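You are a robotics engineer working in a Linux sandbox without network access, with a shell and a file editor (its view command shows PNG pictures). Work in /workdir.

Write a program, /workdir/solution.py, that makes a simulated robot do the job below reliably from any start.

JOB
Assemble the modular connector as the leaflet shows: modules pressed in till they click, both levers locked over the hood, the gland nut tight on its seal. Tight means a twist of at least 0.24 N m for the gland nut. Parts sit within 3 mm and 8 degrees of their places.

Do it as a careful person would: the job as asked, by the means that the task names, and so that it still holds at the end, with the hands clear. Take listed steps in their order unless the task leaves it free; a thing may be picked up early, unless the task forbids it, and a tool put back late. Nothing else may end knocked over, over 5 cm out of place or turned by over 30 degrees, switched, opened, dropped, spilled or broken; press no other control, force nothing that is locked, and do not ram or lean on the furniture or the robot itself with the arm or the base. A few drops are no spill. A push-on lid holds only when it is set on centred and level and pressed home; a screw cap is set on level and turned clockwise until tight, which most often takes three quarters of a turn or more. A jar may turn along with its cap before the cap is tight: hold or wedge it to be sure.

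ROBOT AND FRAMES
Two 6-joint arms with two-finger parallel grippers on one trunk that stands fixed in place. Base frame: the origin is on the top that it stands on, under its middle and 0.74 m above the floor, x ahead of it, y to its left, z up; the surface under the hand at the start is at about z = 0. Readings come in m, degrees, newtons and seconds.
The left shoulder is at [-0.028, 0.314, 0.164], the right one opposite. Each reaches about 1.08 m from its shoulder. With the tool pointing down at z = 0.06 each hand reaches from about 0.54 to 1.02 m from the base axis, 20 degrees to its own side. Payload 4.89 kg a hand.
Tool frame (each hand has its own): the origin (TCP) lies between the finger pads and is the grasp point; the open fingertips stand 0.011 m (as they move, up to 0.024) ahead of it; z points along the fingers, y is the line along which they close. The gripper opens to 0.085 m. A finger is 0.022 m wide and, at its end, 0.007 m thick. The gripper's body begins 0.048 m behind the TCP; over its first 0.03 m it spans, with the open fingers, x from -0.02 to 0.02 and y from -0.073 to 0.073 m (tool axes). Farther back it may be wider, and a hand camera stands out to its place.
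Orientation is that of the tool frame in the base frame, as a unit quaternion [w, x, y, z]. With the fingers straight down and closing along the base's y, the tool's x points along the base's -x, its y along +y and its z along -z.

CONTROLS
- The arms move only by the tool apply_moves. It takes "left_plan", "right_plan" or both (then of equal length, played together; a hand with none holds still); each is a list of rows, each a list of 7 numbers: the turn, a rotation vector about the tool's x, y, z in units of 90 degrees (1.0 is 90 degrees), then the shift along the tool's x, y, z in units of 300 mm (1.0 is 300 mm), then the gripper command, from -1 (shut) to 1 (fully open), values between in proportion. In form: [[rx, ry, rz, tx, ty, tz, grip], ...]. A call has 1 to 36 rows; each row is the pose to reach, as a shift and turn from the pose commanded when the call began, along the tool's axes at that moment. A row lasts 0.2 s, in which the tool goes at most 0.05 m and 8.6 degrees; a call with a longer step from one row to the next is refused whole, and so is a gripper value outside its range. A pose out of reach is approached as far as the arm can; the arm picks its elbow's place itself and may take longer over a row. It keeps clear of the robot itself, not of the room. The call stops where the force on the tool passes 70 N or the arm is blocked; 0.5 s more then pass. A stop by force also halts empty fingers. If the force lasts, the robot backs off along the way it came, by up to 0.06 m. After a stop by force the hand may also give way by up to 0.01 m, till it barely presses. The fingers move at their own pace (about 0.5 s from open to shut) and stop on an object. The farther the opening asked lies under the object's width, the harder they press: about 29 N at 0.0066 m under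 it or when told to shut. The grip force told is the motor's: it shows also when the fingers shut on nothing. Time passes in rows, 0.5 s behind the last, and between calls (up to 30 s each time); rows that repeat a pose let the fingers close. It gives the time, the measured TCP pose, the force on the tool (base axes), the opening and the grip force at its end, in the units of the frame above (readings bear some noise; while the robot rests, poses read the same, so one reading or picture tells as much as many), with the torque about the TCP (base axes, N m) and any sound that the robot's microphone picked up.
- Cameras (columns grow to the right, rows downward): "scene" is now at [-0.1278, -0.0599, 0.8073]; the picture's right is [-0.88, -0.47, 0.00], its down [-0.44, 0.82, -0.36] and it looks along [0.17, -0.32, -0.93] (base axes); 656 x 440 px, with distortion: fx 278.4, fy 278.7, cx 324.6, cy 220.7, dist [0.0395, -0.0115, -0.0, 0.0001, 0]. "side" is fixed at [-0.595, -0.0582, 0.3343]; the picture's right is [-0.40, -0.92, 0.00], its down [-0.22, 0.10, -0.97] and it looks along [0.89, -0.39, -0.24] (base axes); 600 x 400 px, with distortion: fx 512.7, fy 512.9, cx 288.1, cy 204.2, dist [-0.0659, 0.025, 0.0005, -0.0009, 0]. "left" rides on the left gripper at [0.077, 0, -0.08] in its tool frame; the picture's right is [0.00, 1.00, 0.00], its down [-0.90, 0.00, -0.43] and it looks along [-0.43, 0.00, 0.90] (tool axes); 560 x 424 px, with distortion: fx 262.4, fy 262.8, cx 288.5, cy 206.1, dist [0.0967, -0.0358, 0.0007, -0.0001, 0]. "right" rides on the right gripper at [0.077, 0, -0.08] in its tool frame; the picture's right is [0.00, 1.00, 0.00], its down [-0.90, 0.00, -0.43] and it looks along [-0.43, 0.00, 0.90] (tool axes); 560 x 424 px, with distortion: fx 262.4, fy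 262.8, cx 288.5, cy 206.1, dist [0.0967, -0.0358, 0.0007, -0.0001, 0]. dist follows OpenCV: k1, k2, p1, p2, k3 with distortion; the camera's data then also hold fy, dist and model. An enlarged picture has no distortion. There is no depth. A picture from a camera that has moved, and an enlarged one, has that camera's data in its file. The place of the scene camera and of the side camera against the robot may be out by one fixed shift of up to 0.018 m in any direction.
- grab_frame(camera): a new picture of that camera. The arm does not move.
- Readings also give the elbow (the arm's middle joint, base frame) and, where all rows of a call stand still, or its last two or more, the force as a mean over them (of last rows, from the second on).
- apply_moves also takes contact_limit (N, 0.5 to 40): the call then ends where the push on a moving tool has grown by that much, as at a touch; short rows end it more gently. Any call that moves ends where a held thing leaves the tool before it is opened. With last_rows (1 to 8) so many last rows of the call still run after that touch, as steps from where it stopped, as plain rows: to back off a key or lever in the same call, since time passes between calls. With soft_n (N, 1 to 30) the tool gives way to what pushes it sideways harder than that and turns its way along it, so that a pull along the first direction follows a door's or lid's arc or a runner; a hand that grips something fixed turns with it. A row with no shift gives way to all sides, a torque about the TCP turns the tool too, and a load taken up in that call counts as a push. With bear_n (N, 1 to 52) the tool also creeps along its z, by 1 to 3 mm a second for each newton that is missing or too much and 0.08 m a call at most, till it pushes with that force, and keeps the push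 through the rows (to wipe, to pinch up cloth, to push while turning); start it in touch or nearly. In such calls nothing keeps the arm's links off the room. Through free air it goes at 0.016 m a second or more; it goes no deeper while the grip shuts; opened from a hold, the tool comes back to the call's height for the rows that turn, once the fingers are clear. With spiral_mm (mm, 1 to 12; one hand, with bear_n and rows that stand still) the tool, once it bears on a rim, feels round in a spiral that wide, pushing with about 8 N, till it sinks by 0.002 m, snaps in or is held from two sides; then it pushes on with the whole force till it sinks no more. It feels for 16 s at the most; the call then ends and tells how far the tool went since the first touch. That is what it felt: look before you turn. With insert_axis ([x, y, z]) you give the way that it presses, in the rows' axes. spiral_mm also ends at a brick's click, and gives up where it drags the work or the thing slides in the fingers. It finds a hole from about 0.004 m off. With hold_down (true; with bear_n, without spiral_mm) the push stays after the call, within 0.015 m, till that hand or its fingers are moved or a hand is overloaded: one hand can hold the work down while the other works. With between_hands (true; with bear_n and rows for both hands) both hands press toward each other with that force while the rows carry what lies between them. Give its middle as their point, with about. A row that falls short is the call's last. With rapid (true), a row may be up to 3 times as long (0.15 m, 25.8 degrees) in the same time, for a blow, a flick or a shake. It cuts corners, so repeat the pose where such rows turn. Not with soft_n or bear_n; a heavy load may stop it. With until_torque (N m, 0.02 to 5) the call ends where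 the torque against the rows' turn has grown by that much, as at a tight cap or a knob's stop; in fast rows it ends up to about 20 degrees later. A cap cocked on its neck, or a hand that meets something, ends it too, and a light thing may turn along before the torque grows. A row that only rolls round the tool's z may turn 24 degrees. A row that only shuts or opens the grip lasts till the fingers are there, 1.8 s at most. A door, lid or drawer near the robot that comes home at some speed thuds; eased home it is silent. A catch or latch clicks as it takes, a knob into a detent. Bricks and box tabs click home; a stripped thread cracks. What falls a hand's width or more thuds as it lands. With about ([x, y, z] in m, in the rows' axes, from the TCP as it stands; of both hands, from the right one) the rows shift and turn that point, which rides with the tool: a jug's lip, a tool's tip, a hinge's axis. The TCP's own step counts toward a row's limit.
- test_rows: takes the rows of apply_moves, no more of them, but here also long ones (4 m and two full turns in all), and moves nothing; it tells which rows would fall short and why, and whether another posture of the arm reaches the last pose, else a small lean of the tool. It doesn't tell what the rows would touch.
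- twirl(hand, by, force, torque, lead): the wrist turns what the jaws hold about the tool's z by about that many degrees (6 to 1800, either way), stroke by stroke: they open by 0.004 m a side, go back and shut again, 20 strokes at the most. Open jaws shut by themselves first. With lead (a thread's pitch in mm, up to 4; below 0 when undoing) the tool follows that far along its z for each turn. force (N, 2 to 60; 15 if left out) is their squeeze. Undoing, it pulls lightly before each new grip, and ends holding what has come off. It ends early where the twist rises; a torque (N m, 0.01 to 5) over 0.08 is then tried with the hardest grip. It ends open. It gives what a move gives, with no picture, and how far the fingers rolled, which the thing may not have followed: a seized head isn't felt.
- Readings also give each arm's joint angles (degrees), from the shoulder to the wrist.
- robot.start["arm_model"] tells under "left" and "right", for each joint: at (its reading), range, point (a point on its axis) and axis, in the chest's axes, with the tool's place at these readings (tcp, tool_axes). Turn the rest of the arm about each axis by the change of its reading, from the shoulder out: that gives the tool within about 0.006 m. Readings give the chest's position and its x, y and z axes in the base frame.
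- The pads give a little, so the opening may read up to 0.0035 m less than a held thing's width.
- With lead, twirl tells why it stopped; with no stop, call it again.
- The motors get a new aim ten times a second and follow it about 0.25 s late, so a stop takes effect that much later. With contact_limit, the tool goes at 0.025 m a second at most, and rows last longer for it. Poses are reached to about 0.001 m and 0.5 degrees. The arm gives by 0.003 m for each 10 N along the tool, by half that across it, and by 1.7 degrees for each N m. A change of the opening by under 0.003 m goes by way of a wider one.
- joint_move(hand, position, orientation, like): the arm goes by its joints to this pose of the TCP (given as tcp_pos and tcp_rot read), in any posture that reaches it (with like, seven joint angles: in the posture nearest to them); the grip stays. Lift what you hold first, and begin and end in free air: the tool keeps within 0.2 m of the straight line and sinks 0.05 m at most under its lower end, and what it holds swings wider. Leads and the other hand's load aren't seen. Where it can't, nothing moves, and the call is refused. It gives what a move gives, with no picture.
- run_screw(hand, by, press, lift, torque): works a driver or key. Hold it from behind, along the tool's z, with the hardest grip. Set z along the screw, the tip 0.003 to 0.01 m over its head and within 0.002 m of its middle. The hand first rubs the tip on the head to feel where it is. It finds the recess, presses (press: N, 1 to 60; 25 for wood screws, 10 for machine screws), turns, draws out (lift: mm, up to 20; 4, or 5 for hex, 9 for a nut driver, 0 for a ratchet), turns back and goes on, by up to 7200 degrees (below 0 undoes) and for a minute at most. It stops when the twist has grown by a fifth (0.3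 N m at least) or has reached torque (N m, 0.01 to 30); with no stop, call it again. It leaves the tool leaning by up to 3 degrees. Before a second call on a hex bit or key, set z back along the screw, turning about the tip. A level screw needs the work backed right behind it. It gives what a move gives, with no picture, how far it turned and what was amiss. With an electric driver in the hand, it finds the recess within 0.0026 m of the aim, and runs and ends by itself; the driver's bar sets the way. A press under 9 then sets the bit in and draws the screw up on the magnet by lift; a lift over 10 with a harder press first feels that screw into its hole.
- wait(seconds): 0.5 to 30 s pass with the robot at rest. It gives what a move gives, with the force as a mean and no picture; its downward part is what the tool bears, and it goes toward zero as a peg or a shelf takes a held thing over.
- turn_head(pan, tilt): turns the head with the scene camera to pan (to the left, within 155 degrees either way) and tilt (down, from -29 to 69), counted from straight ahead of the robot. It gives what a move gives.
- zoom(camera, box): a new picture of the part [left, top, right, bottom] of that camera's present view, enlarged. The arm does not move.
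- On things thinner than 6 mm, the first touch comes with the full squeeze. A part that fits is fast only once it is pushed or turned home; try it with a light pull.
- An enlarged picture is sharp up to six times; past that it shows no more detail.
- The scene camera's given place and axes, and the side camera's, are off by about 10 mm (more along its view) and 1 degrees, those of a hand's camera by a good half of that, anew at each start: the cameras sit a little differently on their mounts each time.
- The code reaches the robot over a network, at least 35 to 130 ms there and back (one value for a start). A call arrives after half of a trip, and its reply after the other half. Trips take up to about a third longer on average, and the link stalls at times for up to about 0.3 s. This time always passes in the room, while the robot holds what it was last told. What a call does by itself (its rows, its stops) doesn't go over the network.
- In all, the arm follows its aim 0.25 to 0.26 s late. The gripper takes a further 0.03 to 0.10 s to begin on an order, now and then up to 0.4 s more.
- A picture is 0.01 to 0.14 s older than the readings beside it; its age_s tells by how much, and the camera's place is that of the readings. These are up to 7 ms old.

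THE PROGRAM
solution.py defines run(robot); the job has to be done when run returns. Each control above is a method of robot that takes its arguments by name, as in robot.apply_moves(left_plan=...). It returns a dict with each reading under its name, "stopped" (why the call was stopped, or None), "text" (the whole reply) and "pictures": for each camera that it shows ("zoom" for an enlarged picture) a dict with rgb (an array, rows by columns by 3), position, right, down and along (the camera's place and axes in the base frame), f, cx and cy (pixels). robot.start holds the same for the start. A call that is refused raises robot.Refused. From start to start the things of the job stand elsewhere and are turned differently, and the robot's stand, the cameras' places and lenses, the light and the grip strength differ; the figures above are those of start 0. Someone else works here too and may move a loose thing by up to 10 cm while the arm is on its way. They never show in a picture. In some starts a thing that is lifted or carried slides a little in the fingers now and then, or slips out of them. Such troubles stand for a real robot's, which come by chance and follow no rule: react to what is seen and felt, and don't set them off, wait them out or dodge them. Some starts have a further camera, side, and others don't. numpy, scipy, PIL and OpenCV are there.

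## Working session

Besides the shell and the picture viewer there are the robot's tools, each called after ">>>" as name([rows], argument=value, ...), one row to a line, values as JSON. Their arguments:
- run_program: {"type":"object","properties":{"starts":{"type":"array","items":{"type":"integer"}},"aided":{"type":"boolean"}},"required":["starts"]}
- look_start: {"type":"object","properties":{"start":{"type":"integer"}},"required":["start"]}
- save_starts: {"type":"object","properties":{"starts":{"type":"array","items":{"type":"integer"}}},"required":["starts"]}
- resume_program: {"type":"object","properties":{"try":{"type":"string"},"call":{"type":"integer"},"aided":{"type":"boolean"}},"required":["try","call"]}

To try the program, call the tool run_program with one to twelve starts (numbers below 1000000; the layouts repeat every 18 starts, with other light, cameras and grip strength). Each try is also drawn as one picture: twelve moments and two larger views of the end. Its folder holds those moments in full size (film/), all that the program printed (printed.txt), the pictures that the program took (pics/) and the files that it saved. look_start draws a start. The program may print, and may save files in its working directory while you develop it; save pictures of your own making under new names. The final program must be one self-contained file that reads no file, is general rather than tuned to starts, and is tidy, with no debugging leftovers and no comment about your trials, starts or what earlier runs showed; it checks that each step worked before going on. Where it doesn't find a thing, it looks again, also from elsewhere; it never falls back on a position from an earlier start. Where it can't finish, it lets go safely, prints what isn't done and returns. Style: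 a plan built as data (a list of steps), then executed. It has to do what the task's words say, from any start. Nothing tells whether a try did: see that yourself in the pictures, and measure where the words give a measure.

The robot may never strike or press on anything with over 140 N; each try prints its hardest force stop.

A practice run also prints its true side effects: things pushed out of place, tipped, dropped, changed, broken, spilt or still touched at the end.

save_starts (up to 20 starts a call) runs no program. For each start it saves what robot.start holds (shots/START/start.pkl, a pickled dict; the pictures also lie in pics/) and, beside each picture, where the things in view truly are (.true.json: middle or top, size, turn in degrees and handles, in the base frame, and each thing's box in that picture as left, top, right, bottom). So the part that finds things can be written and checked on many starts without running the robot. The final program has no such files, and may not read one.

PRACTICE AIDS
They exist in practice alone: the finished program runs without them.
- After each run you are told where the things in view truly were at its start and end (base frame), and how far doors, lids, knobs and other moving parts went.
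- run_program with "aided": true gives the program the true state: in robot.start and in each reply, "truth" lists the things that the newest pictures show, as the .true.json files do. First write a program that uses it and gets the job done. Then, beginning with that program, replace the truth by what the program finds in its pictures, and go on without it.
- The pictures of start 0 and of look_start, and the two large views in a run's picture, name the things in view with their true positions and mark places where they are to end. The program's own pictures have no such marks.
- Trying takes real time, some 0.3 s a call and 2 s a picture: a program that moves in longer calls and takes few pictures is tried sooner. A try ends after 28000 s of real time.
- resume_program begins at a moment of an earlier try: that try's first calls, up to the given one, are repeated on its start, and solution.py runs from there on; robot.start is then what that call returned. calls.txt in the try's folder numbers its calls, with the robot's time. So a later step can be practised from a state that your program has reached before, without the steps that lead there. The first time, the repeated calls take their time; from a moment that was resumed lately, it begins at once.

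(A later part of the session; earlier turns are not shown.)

View /workdir/tmp/a.jpg

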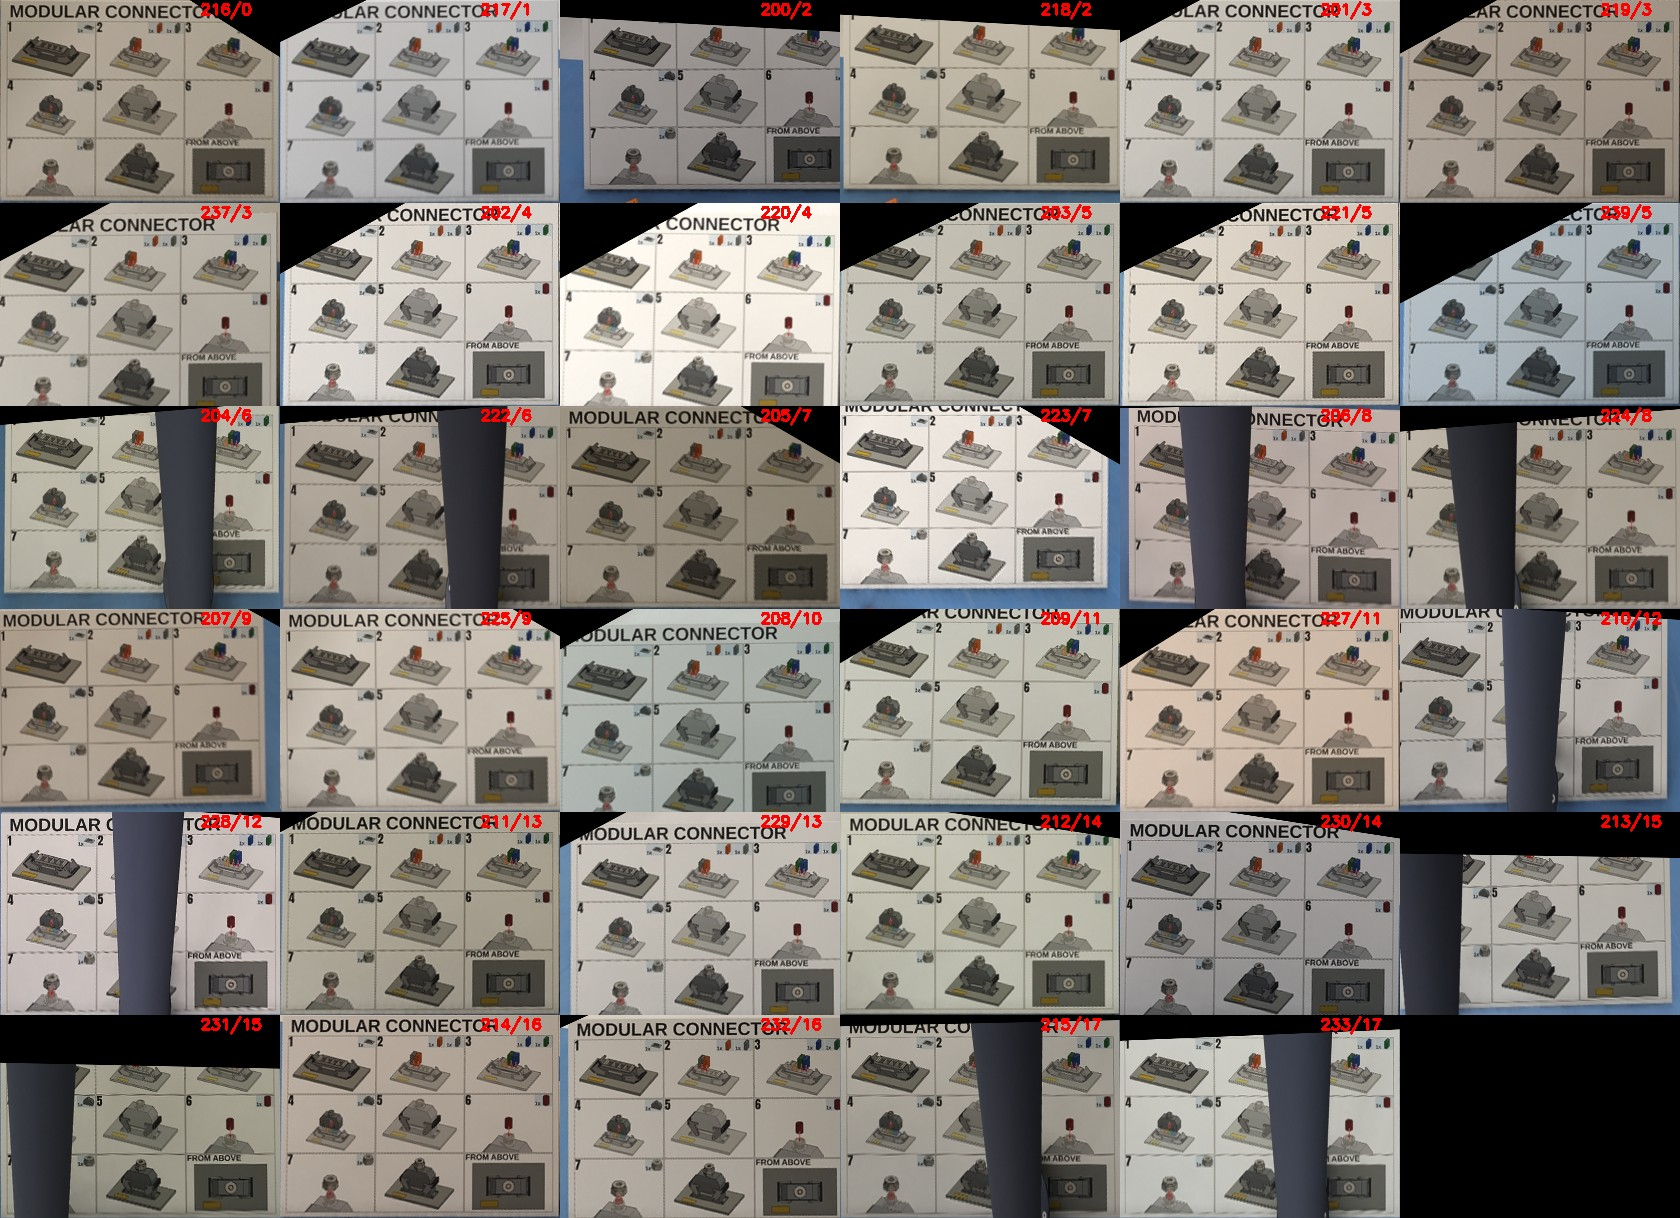

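```bash
cd /workdir; cat src/10_space.py src/30_arm.py
```

```text
# ---------------------------------------------------------------- solids and the robot's shape

AMPLE = 0.05
BEVELS = unit(np.array([d for d in itertools.product((-1, 0, 1), repeat=3) if any(d)]))


@dataclass
class Solid:
    """A convex body: its corners, and planes around it as outward normal and offset."""
    corners: np.ndarray
    planes: np.ndarray

    def at(self, pose, pad=0.0):
        """The solid at a pose, grown sideways by the pad."""
        planes = self.planes @ inv(pose)
        planes[:, 3] -= pad * norm(planes[:, :2])
        return Solid(carry(pose, self.corners), planes)

    def distance(self, points):
        return (self.planes[:, :3] @ points.T + self.planes[:, 3:]).max(0)

    def hides(self, points, eye):
        """Whether the solid stands between each point and the eye."""
        over = points @ self.planes[:, :3].T + self.planes[:, 3] + 0.3 * MM
        rate = (eye - points) @ self.planes[:, :3].T + 1e-12
        cross = -over / rate
        return np.where(rate < 0, cross, 0).max(-1).clip(0) < np.where(rate > 0, cross, 1).min(-1).clip(None, 1)


def solid(*outlines):
    corners = np.vstack(outlines)
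    normals = np.unique(np.vstack([ConvexHull(corners).equations[:, :3], BEVELS]).round(5), axis=0)
    return Solid(corners, np.c_[normals, -(corners @ normals.T).max(0)])


def slab(x0, x1, y0, y1, *heights):
    """The corners of a rectangle at each height, given in mm."""
    return np.array([(x, y, z) for z in heights for x, y in ((x0, y0), (x1, y0), (x1, y1), (x0, y1))]) * MM


def ring(radius, *heights, sides=24):
    """The corners of a regular polygon at each height, given in mm."""
    angles = (np.arange(sides) + 0.5) * 2 * np.pi / sides
    return np.array([(radius * np.cos(a), radius * np.sin(a), z) for z in heights for a in angles]) * MM


def beads(start, end, radius, count):
    """Spheres in a row, given in mm: one line of x, y, z, radius for each."""
    return np.c_[np.linspace(start, end, count), np.full(count, radius)] * MM


def clearance(solids, centres, radii=0.0):
    """The least distance from a set of spheres to any of the solids, up to AMPLE."""
    points = centres.reshape(-1, 3)
    x, y, z = points.T.copy()
    sizes = np.broadcast_to(radii, centres.shape[:-1]).ravel()
    distances = sizes + AMPLE
    for body in solids:
        low, high = body.corners.min(0), body.corners.max(0)
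        outside = np.max([low[0] - x, x - high[0], low[1] - y, y - high[1], low[2] - z, z - high[2]], 0)
        near = np.flatnonzero(outside < distances + 0.01)
        distances[near] = np.minimum(distances[near], body.distance(points[near]))
    return (distances - sizes).reshape(centres.shape[:-1]).min(-1)


def joined(groups):
    """Several groups of spheres, each as centres and radii, as one."""
    return np.concatenate([c for c, _ in groups], -2), np.concatenate([r for _, r in groups])


def spacing(centres, radii, other_centres, other_radii):
    """The least distance between two sets of spheres."""
    def lifted(points, order):
        columns = [(points ** 2).sum(-1, keepdims=True), np.ones_like(points[..., :1])][::order]
        return np.concatenate([points * (1 if order > 0 else -2), *columns], -1, dtype=np.float32)

    distances = np.sqrt(abs(lifted(centres, 1) @ np.swapaxes(lifted(other_centres, -1), -1, -2)))
    distances -= np.add.outer(radii, other_radii, dtype=np.float32)
    return distances.min((-1, -2))


MAST = [solid(ring(48, 0, 85)),
        solid(slab(-112, 79, -27, 27, 80, 116)),
        solid(ring(19, 100), ring(27, 250) - 0.031 * X, ring(27, 850) - 0.153 * X),
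        solid(ring(100, 780, 950) - 0.15 * X)]

UPPER_ARM, FOREARM, WRIST_OFFSET, WRIST_LINK, TOOL_LENGTH = 0.425, 0.392, 0.134, 0.1, 0.242
LINK_SPHERES = [
    np.vstack([beads([0, 0, -150], [0, 0, -120], 76, 2), beads([0, 0, -80], [0, 0, 20], 64, 4),
               beads([0, 45, 0], [0, 160, 0], 63, 4)]),
    np.vstack([beads([0, 138, 50], [0, 138, 375], 60, 2), beads([0, 138, 100], [0, 138, 325], 48, 6),
               beads([0, 160, 425], [0, 10, 425], 63, 5)]),
    np.vstack([beads([0, 7, 55], [0, 7, 55], 50, 1), beads([0, 7, 105], [0, 7, 350], 42, 7)]),
    np.vstack([beads([0, -150, 0], [0, 20, 0], 44, 6), beads([-22, 0, 0], [60, 0, 0], 44, 3)]),
    np.vstack([beads([0, 0, -262], [0, 0, -112], 43, 6), beads([0, 0, -100], [0, 0, -100], 40, 1),
               beads([80, -12, -90], [80, 12, -90], 22, 2), beads([55, 0, -108], [55, 0, -108], 12, 1),
               beads([-45, 0, -108], [-45, 0, -82], 20, 2)]),
]


def fingertip(width):
    """How far the fingertips stand ahead of the TCP at an opening."""
    return np.sqrt(0.0572 ** 2 - (width / 2 - 0.006) ** 2) - 0.0332


def finger_spheres(width):
    """Both fingers with their linkage, in the tool's frame."""
    finger = np.vstack(
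        [beads([-10, y, -1], [10, y, -1], 1, 3) for y in (1, 6.5)]
        + [beads([-7, 4, z], [7, 4, z], 4.5, 2) for z in (-10, -19)]
        + [beads([-7, y, z], [7, y, z], 8, 2) for y, z in ((7, -29), (14, -39), (24, -50))]
        + [beads([-12, 7, -47], [12, 7, -47], 8, 2)])
    finger += [0, width / 2, fingertip(width), 0]
    knuckles = beads([-12, 20, -70], [12, 20, -70], 10, 2), beads([0, 56, -74], [0, 56, -74], 16, 1)
    finger = np.vstack([finger, *knuckles])
    return np.vstack([finger, finger * [1, -1, 1, 1]])


class Chain:
    """Kinematics of one arm, elbow up.

    A stance is the swing of the shoulder, the reach and the height of the wrist, and the
    pitch, roll and spin of the tool. A straight line between stances is a smooth move.
    """

    def __init__(self, model, chest):
        self.base = np.add(chest, model["point"][0])
        self.side = np.sign(model["axis"][0][2])
        self.mirror = np.diag([1, self.side, 1, 1])
        self.root = shift(*self.base) @ self.mirror

    def stance(self, pose):
        wrist = inv(self.root) @ pose @ self.mirror @ shift(z=-TOOL_LENGTH)
        x, y, height = np.moveaxis(wrist[..., :3, 3], -1, 0)
        reach = np.sqrt(np.maximum(x ** 2 + y ** 2 - WRIST_OFFSET ** 2, 0))
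        swing = (np.degrees(np.arctan2(y, x) - np.arctan2(WRIST_OFFSET, reach)) + 180) % 360 - 180
        wrist = turn(Z, -swing) @ wrist
        pitch = np.degrees(np.arctan2(-wrist[..., 0, 2], -wrist[..., 2, 2]))
        roll = np.degrees(np.arcsin(np.clip(wrist[..., 1, 2], -1, 1)))
        spin = yaw_of(DOWN @ turn(X, -roll) @ turn(Y, -pitch) @ wrist)
        return np.stack([swing, reach, height, pitch, roll, spin], -1)

    @staticmethod
    def bends(stance):
        """The angles of the shoulder and the elbow."""
        pitch = np.radians(stance[..., 3])
        out, up = stance[..., 1] - WRIST_LINK * np.cos(pitch), stance[..., 2] + WRIST_LINK * np.sin(pitch)
        cosine = (out ** 2 + up ** 2 - UPPER_ARM ** 2 - FOREARM ** 2) / (2 * UPPER_ARM * FOREARM)
        elbow = np.arccos(np.clip(cosine, -1, 1))
        shoulder = np.arctan2(out, up) - np.arctan2(FOREARM * np.sin(elbow), UPPER_ARM + FOREARM * np.cos(elbow))
        return np.degrees(shoulder), np.degrees(elbow)

    def within_range(self, stance):
        """Inside the joints' limits and away from singular postures."""
        swing, reach, _, pitch, roll, spin = np.moveaxis(stance, -1, 0)
        shoulder, elbow = self.bends(stance)
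        return ((abs(swing) < 166) & (reach > 0.1) & (abs(shoulder) < 88) & (elbow > 18) & (elbow < 158)
                & (abs(pitch) < 95) & (abs(roll) < 66) & (abs(spin) < 171))

    def frames(self, stance):
        """Poses of the shoulder, upper arm, forearm, wrist and tool."""
        swing, _, _, pitch, roll, spin = np.moveaxis(stance, -1, 0)
        lift, elbow = self.bends(stance)
        shoulder = self.root @ turn(Z, swing)
        upper = shoulder @ turn(Y, lift)
        fore = upper @ shift(z=UPPER_ARM) @ turn(Y, elbow)
        wrist = fore @ shift(0, WRIST_OFFSET, FOREARM) @ turn(Y, pitch - lift - elbow)
        tool = wrist @ shift(x=WRIST_LINK) @ turn(X, roll) @ DOWN @ turn(Z, spin) @ shift(z=TOOL_LENGTH)
        return shoulder, upper, fore, wrist, tool @ self.mirror

    def pose(self, stance):
        return self.frames(stance)[-1]

    def links(self, stance):
        """Centres and radii of the spheres of each link."""
        return [(carry(frame, spheres[:, :3]), spheres[:, 3])
                for frame, spheres in zip(self.frames(stance), LINK_SPHERES)]


# ---------------------------------------------------------------- moving an arm

OPEN = 0.085
CRUISE = 0.085      # on its way, nothing of the hand or its load comes lower than this
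LEEWAY = 0.012      # spare room kept on the way
SHYNESS = 0.021     # the robot stops by itself when it comes nearer than this to its own body
GIVE = np.array([0.2, 0.2, 0.5]) * MM     # how far the arm yields to each newton
PARKED = np.array([-160, 0.40, 0.42, 0, 0, 0])
EFFORT = np.array([0.008, 1, 1, 0.005, 0.005, 0.003])     # weighs the parts of a stance against each other


def way_in(goal):
    """Poses from a hover down to the goal: half along the tool at first, straight down at last."""
    slant = Z - goal[..., :3, 2]
    slant = slant / np.maximum(slant[..., 2:], 0.5)
    rise = np.multiply.outer(np.clip(CRUISE + 0.05 - goal[..., 2, 3], 0.05, CRUISE), [1, 0.7, 0.4, 0.2, 0])
    offset = (rise - rise[..., 3:4]).clip(0)[..., None] * slant[..., None, :]
    return shift(offset[..., 0], offset[..., 1], rise) @ goal[..., None, :, :]


def eased(rows):
    """Shares of a move that takes so many rows at full speed, starting and ending gently."""
    steps = np.array([0.3, 0.65] * int(rows > 2) + [1] * int(np.ceil(rows) - 1) + [0.65, 0.3, 0.08, 0.01])
    return np.cumsum(steps) / steps.sum()


class Arm:
    def __init__(self, cell, name):
        self.cell, self.name = cell, name
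        self.chain = Chain(cell.readings["arm_model"][name], cell.readings["chest position"])
        self.camera = Camera(name, cell.readings["pictures"][name])
        self.aim, self.aim_variance = self.pose, 4.0
        self.opening = min(self.width, OPEN)
        self.load, self.hold = None, None     # the part in the fingers, and the tool's pose in its frame
        self.hover = None                     # where the last journey ended
        self.trail = []                       # the stances by which it came from its parking place
        self.snags = []                       # poses at which it was held up

    def reading(self, what):
        return self.cell.readings[f"{self.name}_{what}"]

    @property
    def pose(self):
        w, x, y, z = self.reading("tcp_rot")
        pose = shift(*self.reading("tcp_pos"))
        pose[:3, :3] = Rotation.from_quat([x, y, z, w]).as_matrix()
        return pose

    @property
    def stance(self):
        return self.chain.stance(self.pose)

    @property
    def width(self):
        return self.reading("grip_width")

    @property
    def force(self):
        return np.array(self.reading("contact_force"))

    @property
    def other(self):
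        return next(arm for arm in self.cell.arms if arm is not self)

    # -- free space

    def room(self, stances, width, ignore=(), travelling=False):
        """The spare room around the arm in each stance; below zero the stance is ruled out."""
        stances = np.asarray(stances, float)
        valid = self.chain.within_range(stances)
        spare = np.full(valid.shape, -1.0)
        if not valid.any():
            return spare
        hand = finger_spheres(width)
        if travelling and self.load:
            corners = carry(inv(self.hold), self.load.shape.corners[:16])
            hand = np.vstack([hand, np.c_[corners, np.full(len(corners), 0.002)]])
        links = self.chain.links(stances[valid]) + [(carry(self.chain.pose(stances[valid]), hand[:, :3]), hand[:, 3])]
        centres, radii = joined(links)
        moving = len(LINK_SPHERES[0])
        other = joined(self.other.chain.links(self.other.stance if travelling else PARKED))
        lowest = (centres[..., 2] - radii * np.where(radii > 0.01, 1.2, 1))[..., moving:].min(-1)
        margins = [clearance(MAST, centres[:, moving:], radii[moving:]) - 0.007,
                   clearance(self.cell.solids(ignore), centres[:, 6:], radii[6:] + (radii[6:] * 0.2).clip(0, 0.004)),
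                   spacing(centres, radii, *other) - SHYNESS,
                   spacing(*joined(links[3:]), *joined(links[:2])) - SHYNESS,
                   spacing(links[4][0][:, 4:], links[4][1][4:], *links[2]) - 0.014,
                   np.where(lowest > 0.001, 1, -1)]
        if travelling:
            margins.append(np.maximum(lowest - CRUISE + 0.02, 0.05 * (lowest - 0.02)))
            margins += [0.15 * norm((stances[valid] - self.chain.stance(snag)) * EFFORT) for snag in self.snags]
        if travelling and self.load:     # a part is carried over the table, well inside its edge
            margins.append(np.maximum(-0.09 * self.cell.table.distance(centres[:, -1]), 0.003))
        spare[valid] = np.min(margins, 0)
        return spare

    def can_swing(self, stances):
        """Whether the shoulder, which sweeps low over the table, can come round to each stance."""
        swings, shoulder, now = np.arange(-168, 169, 3), LINK_SPHERES[0][6:], self.stance[0]
        centres = carry(self.chain.root @ turn(Z, swings), shoulder[:, :3])
        blocked = swings[clearance(self.cell.solids(), centres, shoulder[:, 3]) < 0.006]
        low, high = blocked[blocked < now - 6].max(initial=-180), blocked[blocked > now + 6].min(initial=180)
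        return (low < stances[..., 0]) & (stances[..., 0] < high)

    def room_for(self, goals, width, ignore=()):
        """The spare room on the way in to each goal."""
        stances = self.chain.stance(goals)
        spare = np.where(self.can_swing(stances), self.room(stances, width, ignore), -1)
        hopeful = spare > 0
        if hopeful.any():
            spare[hopeful] = self.room_along(way_in(goals[hopeful]), width, ignore)
        return spare

    def room_along(self, poses, width, ignore=()):
        stances = self.chain.stance(poses)
        smooth = abs(np.diff(stances, axis=-2)).max((-1, -2)) < 45
        return np.where(smooth, self.room(stances, width, ignore).min(-1), -1)

    def effort(self, goals):
        """The cost of going to each goal; it is high where the arm was held up before."""
        snags = sum((distance < 0.12) & (angle < 12) for distance, angle in (gap(snag, goals) for snag in self.snags))
        return 0.2 * norm((self.chain.stance(goals) - self.stance) * EFFORT) + 1.5 * snags ** 2

    def route(self, goal):
        """Stances that lead through free space to a goal stance, with as much leeway as can be had; or None."""
        ways = (self.route_with(leeway, goal) for leeway in (LEEWAY, 0.005, 0.002) if self.can_swing(goal))
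        return next((way for way in ways if way is not None), None)

    def route_with(self, leeway, goal):
        ends = np.array([self.stance, goal])
        slack = self.room(ends, self.width, travelling=True).clip(None, leeway) - 0.002
        places = self.chain.pose(ends)[:, :3, 3]

        def passable(a, b):
            stances = np.linspace(a, b, int(self.rows_between(a, b) * 3) + 2)
            away = norm(self.chain.pose(stances)[:, None, :3, 3] - places)
            wanted = (np.where(away < 0.03, slack, slack.clip(-0.02)) + 0.08 * away).min(-1).clip(None, leeway)
            return (self.room(stances, self.width, travelling=True) >= wanted).all()

        if passable(*ends):
            return ends
        trees = [[ends[0]]], [[ends[1]]]
        for stance in self.stopovers(ends, leeway):
            reached = []
            for tree in trees:
                nearest = sorted(tree[:-1], key=lambda branch: norm((branch[-1] - stance) * EFFORT))[:2]
                branch = next((branch for branch in nearest + tree[-1:] if passable(branch[-1], stance)), None)
                if branch:
                    tree.append(branch + [stance])
                    reached.append(branch)
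            if len(reached) == 2:
                way, rest = [ends[0]], reached[0][1:] + [stance] + reached[1][::-1]
                while rest:
                    far = next(k for k in reversed(range(len(rest))) if k == 0 or passable(way[-1], rest[k]))
                    way, rest = way + [rest[far]], rest[far + 1:]
                return np.array(way)
        return None

    def stopovers(self, ends, leeway):
        """Free stances to try between two others: above them, ever farther afield, and back the way it came."""
        dice, count = np.random.default_rng(0), 200
        above = [np.minimum(ends * [1, 1, 1, lean, lean, 1] + [0, 0, lift, 0, 0, 0], [180, reach, 0.5, 90, 90, 180])
                 for lift, lean, reach in ((0.05, 1, 0.8), (0.05, 0, 0.4), (0.25, 0, 0.65))]
        shares = dice.uniform(-0.5, 1.5, (count, 1)).clip(0, 1)
        scatter = dice.normal(0, [25, 0.2, 0.2, 20, 20, 60], (count, 6)) * np.linspace(0.3, 1, count)[:, None]
        scatter[:, 2] = abs(scatter[:, 2])
        stances = np.vstack([*above, ends[0] + shares * (ends[1] - ends[0]) + scatter])
        return [*stances[self.room(stances, self.width, travelling=True) > leeway][:70], *self.trail[::-1]]

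    def rows_between(self, a, b):
        poses = self.chain.pose(np.linspace(a, b, 21))
        distance, angle = gap(poses[:-1], poses[1:])
        return 20 * max(distance.max() / 0.045, angle.max() / 8.2)

    def can_travel(self, goal):
        self.other.park()
        return self.route(self.chain.stance(goal)) is not None

    # -- moves

    def play(self, poses, **options):
        """Go through the poses, one a row. Returns why the move was stopped, if it was."""
        poses = np.asarray(poses)
        while len(poses):
            while np.greater(gap(self.aim, poses[0]), (0.048, 8.4)).any():
                poses = np.concatenate([blend(self.aim, poses[0], [0.5]), poses])
            count = min([36, len(poses), *np.flatnonzero(gap(self.aim, poses)[1] > 165)])
            steps, last = inv(self.aim) @ poses[:count], poses[count - 1]
            rows = np.c_[rotvec(steps) / 90, steps[:, :3, 3] / 0.3, np.full(count, 2 * self.opening / OPEN - 1)]
            stopped = self.cell.call("apply_moves", **{self.name + "_plan": rows.tolist()}, **options)["stopped"]
            distance, angle = np.minimum(gap(last, self.pose), np.multiply(gap(last, self.aim), 0.9))
            strayed = distance > 0.012 or angle > 4
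            self.track(last, restart=bool(stopped) or strayed or "bear_n" in options)
            self.check_grip()
            if stopped and "left the tool" in stopped:     # also said of what shut fingers merely touched
                count = max(1, gap(self.aim, poses[:count])[0].argmin())
            elif stopped and options:
                return stopped
            elif stopped or strayed and "bear_n" not in options:
                self.snags.append(last)
                raise self.held_up(stopped or "it fell short")
            poses = poses[count:]
        return None

    def held_up(self, reason):
        self.snags.append(self.pose)
        return Setback(f"the {self.name} arm was held up: {reason}")

    def track(self, goal, restart):
        """Rows count from the commanded pose, which is not reported; it is filtered from the readings."""
        moved = gap(self.aim, goal)[0]
        if restart:
            self.aim, self.aim_variance = shift(*-self.force * GIVE) @ self.pose, 4.0
        elif norm(self.force) < 4 and moved > 0.003:
            variance = self.aim_variance + (3 * moved) ** 2
            gain = variance / (variance + 0.25)
            self.aim, self.aim_variance = blend(goal, self.pose, gain), variance * (1 - gain)
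        else:
            self.aim = goal

    def check_grip(self):
        if self.load and self.width < min(grip.width for grip in self.load.shape.grips) - 0.008:
            lost, self.load = self.load, None
            lost.whereabouts = self.pose[:3, 3]
            raise Setback(f"the {lost.name} slipped out of the fingers")

    def glide(self, *goals, pace=0.03, **options):
        """Go in straight lines through the goals."""
        poses = []
        for a, b in zip((self.aim, *goals), goals):
            distance, angle = gap(a, b)
            poses += list(blend(a, b, eased(max(distance / pace, angle / 8))))
        return self.play(poses, **options)

    def trim(self, goal):
        """Take up the last millimetre by which the hand has missed a goal."""
        miss = (goal - self.pose)[:3, 3]
        if norm(miss[:2]) > 0.3 * MM:
            self.play([shift(*miss[:2].clip(-0.002, 0.002)) @ self.aim] * 2)

    def travel(self, goal):
        stances = self.route(self.chain.stance(goal))
        if stances is None:
            raise Setback(f"the {self.name} arm has no free way")
        self.hover, self.trail = None, self.trail + list(stances[:-1].copy())
        stances[0] = self.chain.stance(self.aim)
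        self.play(self.chain.pose(np.vstack([a + np.outer(eased(self.rows_between(a, b)), b - a)
                                             for a, b in zip(stances, stances[1:])])))
        self.hover = goal

    def set_opening(self, opening):
        if abs(opening - self.opening) > 0.001:
            self.opening = opening
            self.play([self.aim] * 2)

    def bear(self, force, rows, **options):
        return self.play([self.aim] * rows, bear_n=force, **options)

    def release(self, margin=0.012):
        self.load = None
        self.set_opening(min(self.width + margin, OPEN))

    def rise(self):
        if self.hover is not None and (climb := (self.hover - self.aim)[:3, 3])[2] > 0.005:
            self.glide(shift(z=min(climb[2], 0.02)) @ self.aim, shift(*climb) @ self.aim)

    def park(self):
        if norm((self.stance - PARKED) * EFFORT) > 0.02:
            self.travel(self.chain.pose(PARKED))
        self.trail = []
```

```bash
cd /workdir; cat src/50_looking.py src/55_finding.py
```

```text
# ---------------------------------------------------------------- looking for things

POLE = solid(ring(19, 100), ring(19, 700) - 0.122 * X)     # the mast as far up as the head's camera sees it


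def robot_outlines(cell):
    """The robot as convex sets of points."""
    outlines = [body.corners for body in MAST[:2] + [POLE]]
    for arm in cell.arms:
        outlines.append(np.vstack([ring(77, 0), ring(62, 230)]) + arm.chain.base * [1, 1, 0])
        for centres, radii in arm.chain.links(arm.stance):
            outlines += [centre + 1.2 * radius * BEVELS for centre, radius in zip(centres, radii)]
        for side in arm.pose @ HALF_TURNS @ shift(0, arm.width / 2, fingertip(arm.width)):
            outlines += [carry(side, slab(-11, 11, 0, 7.5, 0, -37.5)),
                         carry(side, np.vstack([slab(-11, 11, 7, 14, -20), slab(-19, 19, 2, 31, -42, -65)]))]
    return outlines


def mask_for(cell, view, thing):
    """Keep the robot and the other things out of what the view is asked about this thing."""
    margin = 0.0012 if view.camera.calibrated and view.camera is not cell.camera else 0.003
    others = [(other, body.corners) for other in cell.things.values() if other is not thing and other.pose is not None
              for body in other.solids()]
    view.cover[:], view.taken[:] = 9, 0
    if thing.colour == "grey" and thing.shape.grips:     # the floor is grey too
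        view.paint(view.taken, [cell.table.corners * (X + Y)], 0, 1)
        view.taken ^= 1
    tall = [points for _, points in others if np.ptp(points[:, 2]) > 0.012]
    view.paint(view.cover, view.robot_outlines + tall, margin)
    view.paint(view.cover, [carry(arm.pose @ inv(arm.hold), arm.load.shape.corners)
                            for arm in cell.arms if arm.load not in (None, thing)], 0.003)
    alike = [points for other, points in others if other.colour == thing.colour]
    view.paint(view.taken, alike + [foot.corners for foot in cell.feet if thing.colour == "grey"], margin, 1)
    return view


def hand_view(cell, arm, middle, radius):
    """A picture from the hand's camera, enlarged to hold a ball of that radius."""
    point = carry(inv(arm.pose @ HAND_MOUNT @ nudge(arm.camera.error)), middle[None])[0]
    zoom = np.clip(arm.camera.size[1] / 2 / (arm.camera.f * radius / point[2]), 1, 5)
    picture = cell.robot.zoom(camera=arm.name, box=arm.camera.box(point, zoom))["pictures"]["zoom"]
    return View(arm.camera, picture, arm.pose @ HAND_MOUNT, robot_outlines(cell))


def scene_view(cell):
    """The whole bench from the head's camera, pieced together from enlarged pictures."""
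    cell.call("turn_head", pan=0, tilt=69)
    camera, zoom = cell.camera, 2.6
    low, high = camera.centre - camera.f * np.array([0.92, 0.52]), camera.centre + camera.f * np.array([0.92, 0.7])
    low, high = np.maximum(low, 0), np.minimum(high, camera.size)
    tile = camera.size * ((high - low) / camera.size).max() * 0.52
    f, centre, size = camera.f * zoom, (camera.centre - low - 5) * zoom, ((high - low - 10) * zoom).astype(int)
    total, weight = 0, 1e-6
    for corner in itertools.product(*zip(low, high - tile)):
        box = np.r_[corner, corner + tile].round(1).tolist()
        picture = cell.robot.zoom(camera="scene", box=box)["pictures"]["zoom"]
        scale = f / picture["f"]
        warp = np.c_[scale * np.eye(2), centre - 0.5 - scale * np.array([picture["cx"] - 0.5, picture["cy"] - 0.5])]
        fade = np.outer(*(np.bartlett(n + 2)[1:-1] for n in picture["rgb"].shape[:2]))
        total = total + cv2.warpAffine(picture["rgb"] * fade[..., None], warp, tuple(size))
        weight = weight + cv2.warpAffine(fade, warp, tuple(size))[..., None]
    pose = shift(*picture["position"]) @ turn(rotvec(np.c_[picture["right"], picture["down"], picture["along"]]))
    return View(camera, dict(rgb=total / weight, f=f, cx=centre[0], cy=centre[1]), pose, robot_outlines(cell))


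def viewpoints(cell, arm, middle, radius, ignore=(), earlier=(), slant=25, side=0 * X, off_centre=0.0):
    """Tool poses with a clear sight of a place, the best first: unlike the earlier views, or from a given side."""
    nearest = 0.17 + 0.6 * radius
    yaws, leans, backs = (grid.ravel() for grid in np.meshgrid(np.arange(0, 360, 20), [3, 25, 45], [0, 0.07, 0.18]))
    eyes = shift(*middle) @ turn(Z, yaws) @ turn(X, 180 - leans) @ shift(off_centre, 0, -nearest - backs)
    tools = eyes @ inv(HAND_MOUNT)
    stances = arm.chain.stance(tools)
    usable = arm.can_swing(stances) & (arm.room(stances, OPEN, travelling=True) > LEEWAY)
    eyes, tools, stances = eyes[usable], tools[usable], stances[usable]
    if not len(tools):
        return tools
    shares = np.linspace(0.1, 0.9, 12)
    cone = middle + shares[:, None] * (eyes[:, None, :3, 3] - middle), min(radius, 0.03) * (1 - shares)
    sight = np.min([clearance(cell.solids(ignore) + MAST, *cone), spacing(*cone, *joined(arm.chain.links(stances)[:4])),
                    spacing(*cone, *joined(arm.other.chain.links(arm.other.stance)))], 0)
    costs = arm.effort(tools) + abs(leans[usable] - slant) / 20 + 3 * backs[usable] + 150 * (0.003 - sight).clip(0)
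    costs += 6 * eyes[:, :3, 2] @ side
    for view in earlier:
        costs += 1.5 * ramp(gap(view.pose, eyes)[1], 100, 0) + ramp(eyes[:, :3, 2] @ view.pose[:3, 2], 0.8, 1)
    return tools[np.argsort(costs)]


def look_at(cell, arm, middle, radius, **wishes):
    """Take a picture of a place; None if the arm can't get there."""
    arm.other.park()
    for tool in viewpoints(cell, arm, middle, radius, **wishes)[:6]:
        if arm.can_travel(tool):
            arm.opening = OPEN
            arm.travel(tool)
            return hand_view(cell, arm, middle, radius)
    return None


# ---------------------------------------------------------------- finding things

MEASURED, SIGHTED, GUESSED = 0.001, 0.004, 0.012     # degrees of doubt about a pose


def calibrate_scene_camera(cell, view):
    """Find how the head's camera really sits from the round feet of the mast and the arms."""
    bases = [shift(*arm.chain.base[:2]) for arm in cell.arms]
    feet = Thing("feet", Shape(
        solids=[solid(ring(48, 0, 78))] + [solid(ring(75.7, 0, 1, sides=36)).at(base) for base in bases],
        clutter=[MAST[1], POLE] + [solid(ring(66, 20, 200)).at(base) for base in bases]), "grey")
    guesses = [fit([view], feet, pose, NEAR_TABLE, 0.02) for pose in shift(*places_around(0 * X, 0.045, 0.02).T)]
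    first_pose = max(guesses, key=lambda pose: edge_score(view, feet, pose))
    fit([view], feet, shift(), np.zeros(6), first_poses=[first_pose])
    view.camera.calibrated = edge_score(view, feet, shift()) > 0.6
    view.camera.error *= view.camera.calibrated


def calibrate_hand_camera(cell, arm):
    """Find how a hand's camera really sits, and with it the housing's pose, from several sides."""
    housing, tried, views, first_poses = cell.housing, [], [], []
    for off_centre, slant in ((0, 25), (0.08, 25), (-0.08, 25), (0, 3), (0, 45), (0.05, 3), (-0.05, 45), (0, 25)):
        view = len(views) < 5 and look_at(cell, arm, housing.centre, 0.13, ignore=[housing], earlier=tried,
                                          slant=slant, off_centre=off_centre)
        if view:
            tried.append(mask_for(cell, view, housing))
            score, pose = likeliest([view], housing, poses_near(housing, 0.03), NEAR_TABLE, count=2)
            if score > 0.65:
                views.append(view)
                first_poses.append(pose)
    if len(views) >= 3:
        pose = fit(views, housing, housing.pose, ON_TABLE, 0.003, first_poses=first_poses)
        arm.camera.calibrated = min(edge_score(view, housing, pose) for view in views) > 0.5
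    if not arm.camera.calibrated:
        arm.camera.error = np.zeros(6)
        raise Setback(f"the {arm.name} camera's views of the housing do not agree")
    cell.note(housing, pose, MEASURED)


def find_table(cell, view):
    """Widen the known table top by what the view shows of it."""
    places = places_around(0 * X, 1.15, 0.006)
    bare, in_sight = mask_for(cell, view, cell.housing).share(
        carry(inv(view.pose), places[:, None] + ring(8, 0, sides=6)), "table")
    outline = np.vstack([places[bare * in_sight > 0.95], cell.table.corners * (X + Y)])
    outline = outline[ConvexHull(outline[:, :2]).vertices]
    cell.table = solid(outline - Z, outline + Z)


def table_places(cell, step, margin=0.0):
    return np.vstack([places[cell.table.distance(places) < -margin]
                      for places in np.array_split(places_around(0 * X, 1.15, step), 50)])


def perches(cell, thing, places):
    """The places on top of whatever stands at these places on the table."""
    layers = [places[:0]]
    for body in cell.solids([thing]):
        roofs = body.planes[body.planes[:, 2] > 0.01]
        under = places[norm(places - body.corners.mean(0)) < norm(np.ptp(body.corners, axis=0))]
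        tops = under + (-(under @ roofs[:, :3].T + roofs[:, 3]) / roofs[:, 2]).min(1, keepdims=True) * Z
        layers.append(tops[(body.distance(tops) < 0.1 * MM) & (tops[:, 2] < 0.13)])
    return np.vstack(layers)


def possible_poses(cell, view, thing, places, raised=(False, True), leaning=(False,)):
    """Rough poses for a thing at these places: on the table, or raised on other things or in its seat."""
    spots = np.vstack([perches(cell, thing, places) if up else places for up in raised])
    if thing.shape.grips:
        spots = spots[clearance(cell.feet, spots[:, None] + 0.01 * Z) > 0.3 * thing.shape.radius - 0.002]
        spots = spots[clearance(cell.solids([thing]), spots[:, None] + 0.003 * Z) > -0.006]
    poses = [resting_poses(view, thing, spots, lean) for lean in leaning]
    if any(raised) and cell.housing.pose is not None and (norm(places - cell.housing.pose[:3, 3]) < 0.02).any():
        poses += [shift(z=height) @ cell.housing.pose @ thing.seats for height in np.arange(0, thing.rim, 0.003)]
    return np.concatenate(poses)


def sight_things(cell, view):
    """Search a view for the things that are missing: clear finds first, then faint ones near their whereabouts."""
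    for least, raised in itertools.product((0.72, 0.55), (False, True)):
        for thing in [thing for thing in cell.missing if thing.shape.grips or not raised]:
            places = table_places(cell, thing.shape.step)
            if least < 0.72 and thing.whereabouts is not None:
                places = places[norm((places - thing.whereabouts)[:, :2]) < 0.3]
            poses = possible_poses(cell, mask_for(cell, view, thing), thing, places, [raised])
            score, pose = likeliest([view], thing, poses)
            if score > (least if thing.colour == "grey" and thing.shape.grips else 0.45):
                sure = score > 0.72 and view.camera.calibrated and not raised
                cell.note(thing, pose, SIGHTED if sure else GUESSED)


def look_elsewhere(cell, places, odds):
    """Send a hand's camera to where the missing things most likely are; the odds for that place go down."""
    known = [thing.centre for thing in cell.things.values() if thing.pose is not None]
    hints = [(thing.whereabouts, 0.1) for thing in cell.missing if thing.whereabouts is not None]
    hint, scatter = [*hints, (np.mean(known, 0), 0.2)][0]
    nearness, surroundings = np.exp(-norm((places - hint)[:, :2]) / scatter), KDTree(places).query(places, 45)[1]
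    for _ in range(12):
        middle = places[((nearness * odds)[surroundings].sum(1) * odds ** 0.1).argmax()]
        odds[norm(places - middle) < 0.06] *= 0.3
        for arm in sorted(cell.arms, key=lambda arm: abs(norm(arm.chain.base - middle) - 0.55)):
            if view := look_at(cell, arm, middle + 0.01 * Z, 0.15):
                return view
    return None


def look_closer(cell):
    """Settle what the first sight has left in doubt."""
    for arm in sorted(cell.arms, key=lambda arm: norm(arm.chain.base - cell.housing.centre)):
        if not arm.camera.calibrated:
            calibrate_hand_camera(cell, arm)
    for part in cell.things.values():
        if part.shape.grips and part.pose is not None and part.fitted is None and part.doubt == GUESSED:
            inspect(cell, part)
            if part.pose is not None:
                part.fitted = seat_taken(cell, part)


def seat_taken(cell, part):
    """The seat into which the part has sunk, if it has."""
    poses = inv(cell.housing.pose) @ part.pose @ part.shape.twins
    offset = min(inv(part.seats[0]) @ poses, key=lambda offset: norm(rotvec(offset)))
    yaw = yaw_of(offset) if len(part.seats) > 1 else 0
    if norm(offset[:2, 3]) < 0.003 and offset[2, 3] < part.slack and gap(offset, turn(Z, yaw))[1] < 8:
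        return part.seats[0] @ turn(Z, yaw)
    return None


def survey(cell, _=None):
    """Find everything afresh: with the head's camera, then with the hands' where that one cannot see."""
    for arm in cell.arms:
        if cell.things["leaflet"].pose is None and arm.pose[2, 3] < 0.33:
            arm.glide(shift(z=0.34 - arm.pose[2, 3]) @ arm.aim)
    for arm in sorted(cell.arms, key=lambda arm: arm.stance[0]):
        arm.park()
    view = scene_view(cell)
    if not cell.camera.calibrated:
        calibrate_scene_camera(cell, view)
    for thing in cell.things.values():
        thing.pose = None
    find_table(cell, view)
    places = table_places(cell, 0.02, margin=-0.1)
    odds = np.where(cell.table.distance(places) < 0, 1, 0.2 * ~view.shows(carry(inv(view.pose), places)))
    odds *= clearance(cell.feet, places[:, None]) > 0.005
    for _ in range(25):
        sight_things(cell, view)
        if cell.things["leaflet"].pose is None:
            break
        bare, in_sight = mask_for(cell, view, cell.housing).share(
            carry(inv(view.pose), places[:, None] + ring(20, 0, sides=12)), "table", anywhere=True)
        odds *= np.maximum((1 - bare * in_sight) ** 2 * (1 - 0.6 * in_sight), 0.01)
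        odds *= clearance(cell.things["leaflet"].solids(), places[:, None]) > 0.003
        if cell.housing.pose is not None:
            look_closer(cell)
        if not cell.missing:
            return
        if not (view := look_elsewhere(cell, places, odds)):
            break
        find_table(cell, view)
    raise Setback("not found: " + ", ".join(thing.name for thing in cell.missing))


def measure(cell, views, part):
    """The quality and pose of the best fit of a part near its known place: resting, or else leaning."""
    places = places_around(part.centre, 0.03, part.shape.step)
    score, pose = likeliest(views, part, possible_poses(cell, views[0], part, places))
    if len(views) > 1:
        poses = np.concatenate([possible_poses(cell, views[-1], part, places, leaning=(False, True)), part.pose[None]])
        free_score, free_pose = likeliest(views, part, poses, ANYHOW)
        if free_score > score + 0.05:
            return free_score, free_pose
    return score, pose


def contacts_shown(views, part):
    """How well contacts show on a module's top and on its foot; NaN for an end that is not in sight."""
    scores = np.full(2, np.nan)
    for (k, pose), view in itertools.product(enumerate([part.pose, part.pose @ END_FOR_END]), views):
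        top = inv(view.pose) @ pose @ shift(z=0.042)
        if unit(inv(top)[:3, 3])[2] > 0.4 and view.shows(carry(top, ring(6, 0))).mean() > 0.6:
            pose = fit([view], part.close_up, pose, ANYHOW / 100, 0.0015)
            scores[k] = np.fmax(scores[k], edge_score(view, part.close_up, pose, marks_only=True))
    return scores


def inspect(cell, part):
    """Measure a part's pose from close by; its pose becomes None if it is not there."""
    takers = [take.arm for take in direct_takes(cell, part, part.pose)[:1]]
    arms = sorted(cell.arms, key=lambda arm: (arm not in takers, arm is not cell.working_arm))
    views, score, ends = [], 0, None
    for sign in (1, -1, 1, -1):
        lying = abs(part.pose[2, 2]) < 0.7
        side = sign * part.pose[:3, 2] * lying
        view = next(filter(None, (look_at(cell, arm, part.centre, part.shape.radius + 0.03, ignore=[part],
                                          earlier=views, slant=45 if lying else 25, side=side) for arm in arms)), None)
        if view is None:
            break
        views.append(mask_for(cell, view, part))
        score, pose = measure(cell, views, part)
        if score < 0.35:
            break
        part.pose = pose @ END_FOR_END if part.shape is MODULE and pose[:3, 2] @ part.pose[:3, 2] < -0.5 else pose
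        ends = contacts_shown(views, part) if part.shape is MODULE else np.array([1, 0])
        stands = score > 0.8 and tilt_of(pose) < 1 and pose[2, 3] < 0.003
        if (score > 0.72 if len(views) > 1 else stands) and not np.isnan(ends).all():
            break
    if score < 0.55 or np.isnan(ends).all():
        part.pose = None
    else:
        cell.note(part, part.pose @ END_FOR_END if np.nan_to_num(ends, nan=0.45).argmax() else part.pose, MEASURED)


def glance(cell, arm, middle):
    """A last look before the hand goes down. What is no longer in its place goes missing."""
    view = hand_view(cell, arm, middle, 0.12)
    for thing in cell.things.values():
        if thing.pose is not None and thing.fitted is None:
            bare, in_sight = core_share(mask_for(cell, view, thing), thing, thing.pose, "table")
            if bare > 0.5 and in_sight > 0.4:
                if not (arm.load and thing.shape.grips):
                    raise Setback(f"the {thing.name} is no longer in its place")
                thing.pose = None
    return view


def confirm(cell, view, thing):
    """Bring the pose of the thing under the hand up to date."""
    mask_for(cell, view, thing)
    fits = [fit([view], thing.close_up, shift(*offset) @ thing.pose, ON_TABLE / 10, 0.003)
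            for offset in places_around(0 * X, 0.003, 0.002)]
    pose = max(fits, key=lambda pose: edge_score(view, thing.close_up, pose, faint=1) - 15 * gap(pose, thing.pose)[0])
    before, after = edge_score(view, thing, thing.pose), edge_score(view, thing, pose)
    if max(before, after) < 0.45:
        raise Setback(f"the {thing.name} is not where it should be")
    if after > before - 0.05:
        cell.note(thing, pose, MEASURED)


def check_load(cell, arm):
    """Measure how the held part has slid or swung between the fingers; False if it cannot be made out."""
    part, expected = arm.load.close_up, arm.pose @ inv(arm.hold)
    view = hand_view(cell, arm, carry(expected, part.shape.centre[None])[0], part.shape.radius + 0.015)
    pads = arm.pose @ shift(z=fingertip(arm.width) - 0.006)

    def slipped(lean, x, drop):
        return shift(z=-drop) @ pads @ shift(x) @ turn(Y, lean) @ inv(pads) @ expected

    drops = np.arange(0, 0.6 * part.shape.radius + 0.002, 0.004)
    slides = itertools.product((0, -4, 4, -15, 15), (0, -0.004, 0.004), drops)
    swings = np.array([*itertools.product(np.r_[-72:-19:4, 20:73:4], np.arange(-8, 9, 2) * MM, np.r_[-0.004, drops])])
    swings = swings[np.argsort(-rough_scores(outline_score, [view], part, slipped(*swings.T), 0.003))[:10]]
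    fits = []
    for lean, x, drop in [*slides, *swings]:
        pose = fit([view], part, slipped(lean, x, drop), IN_FINGERS * [1, 1, 1, 1, bool(lean), 1], 0.002, pads)
        oddness = min(5 * gap(pose, expected)[0], 0.06) + 0.08 * bool(lean) + 0.05 * (abs(lean) > 15)
        fits.append((edge_score(view, part, pose) - oddness, pose))
        if fits[-1][0] > 0.85:
            break
    score, pose = max(fits, key=lambda found: found[0])
    if score > 0.45:
        arm.hold = inv(pose) @ arm.pose
    return score > 0.45
```

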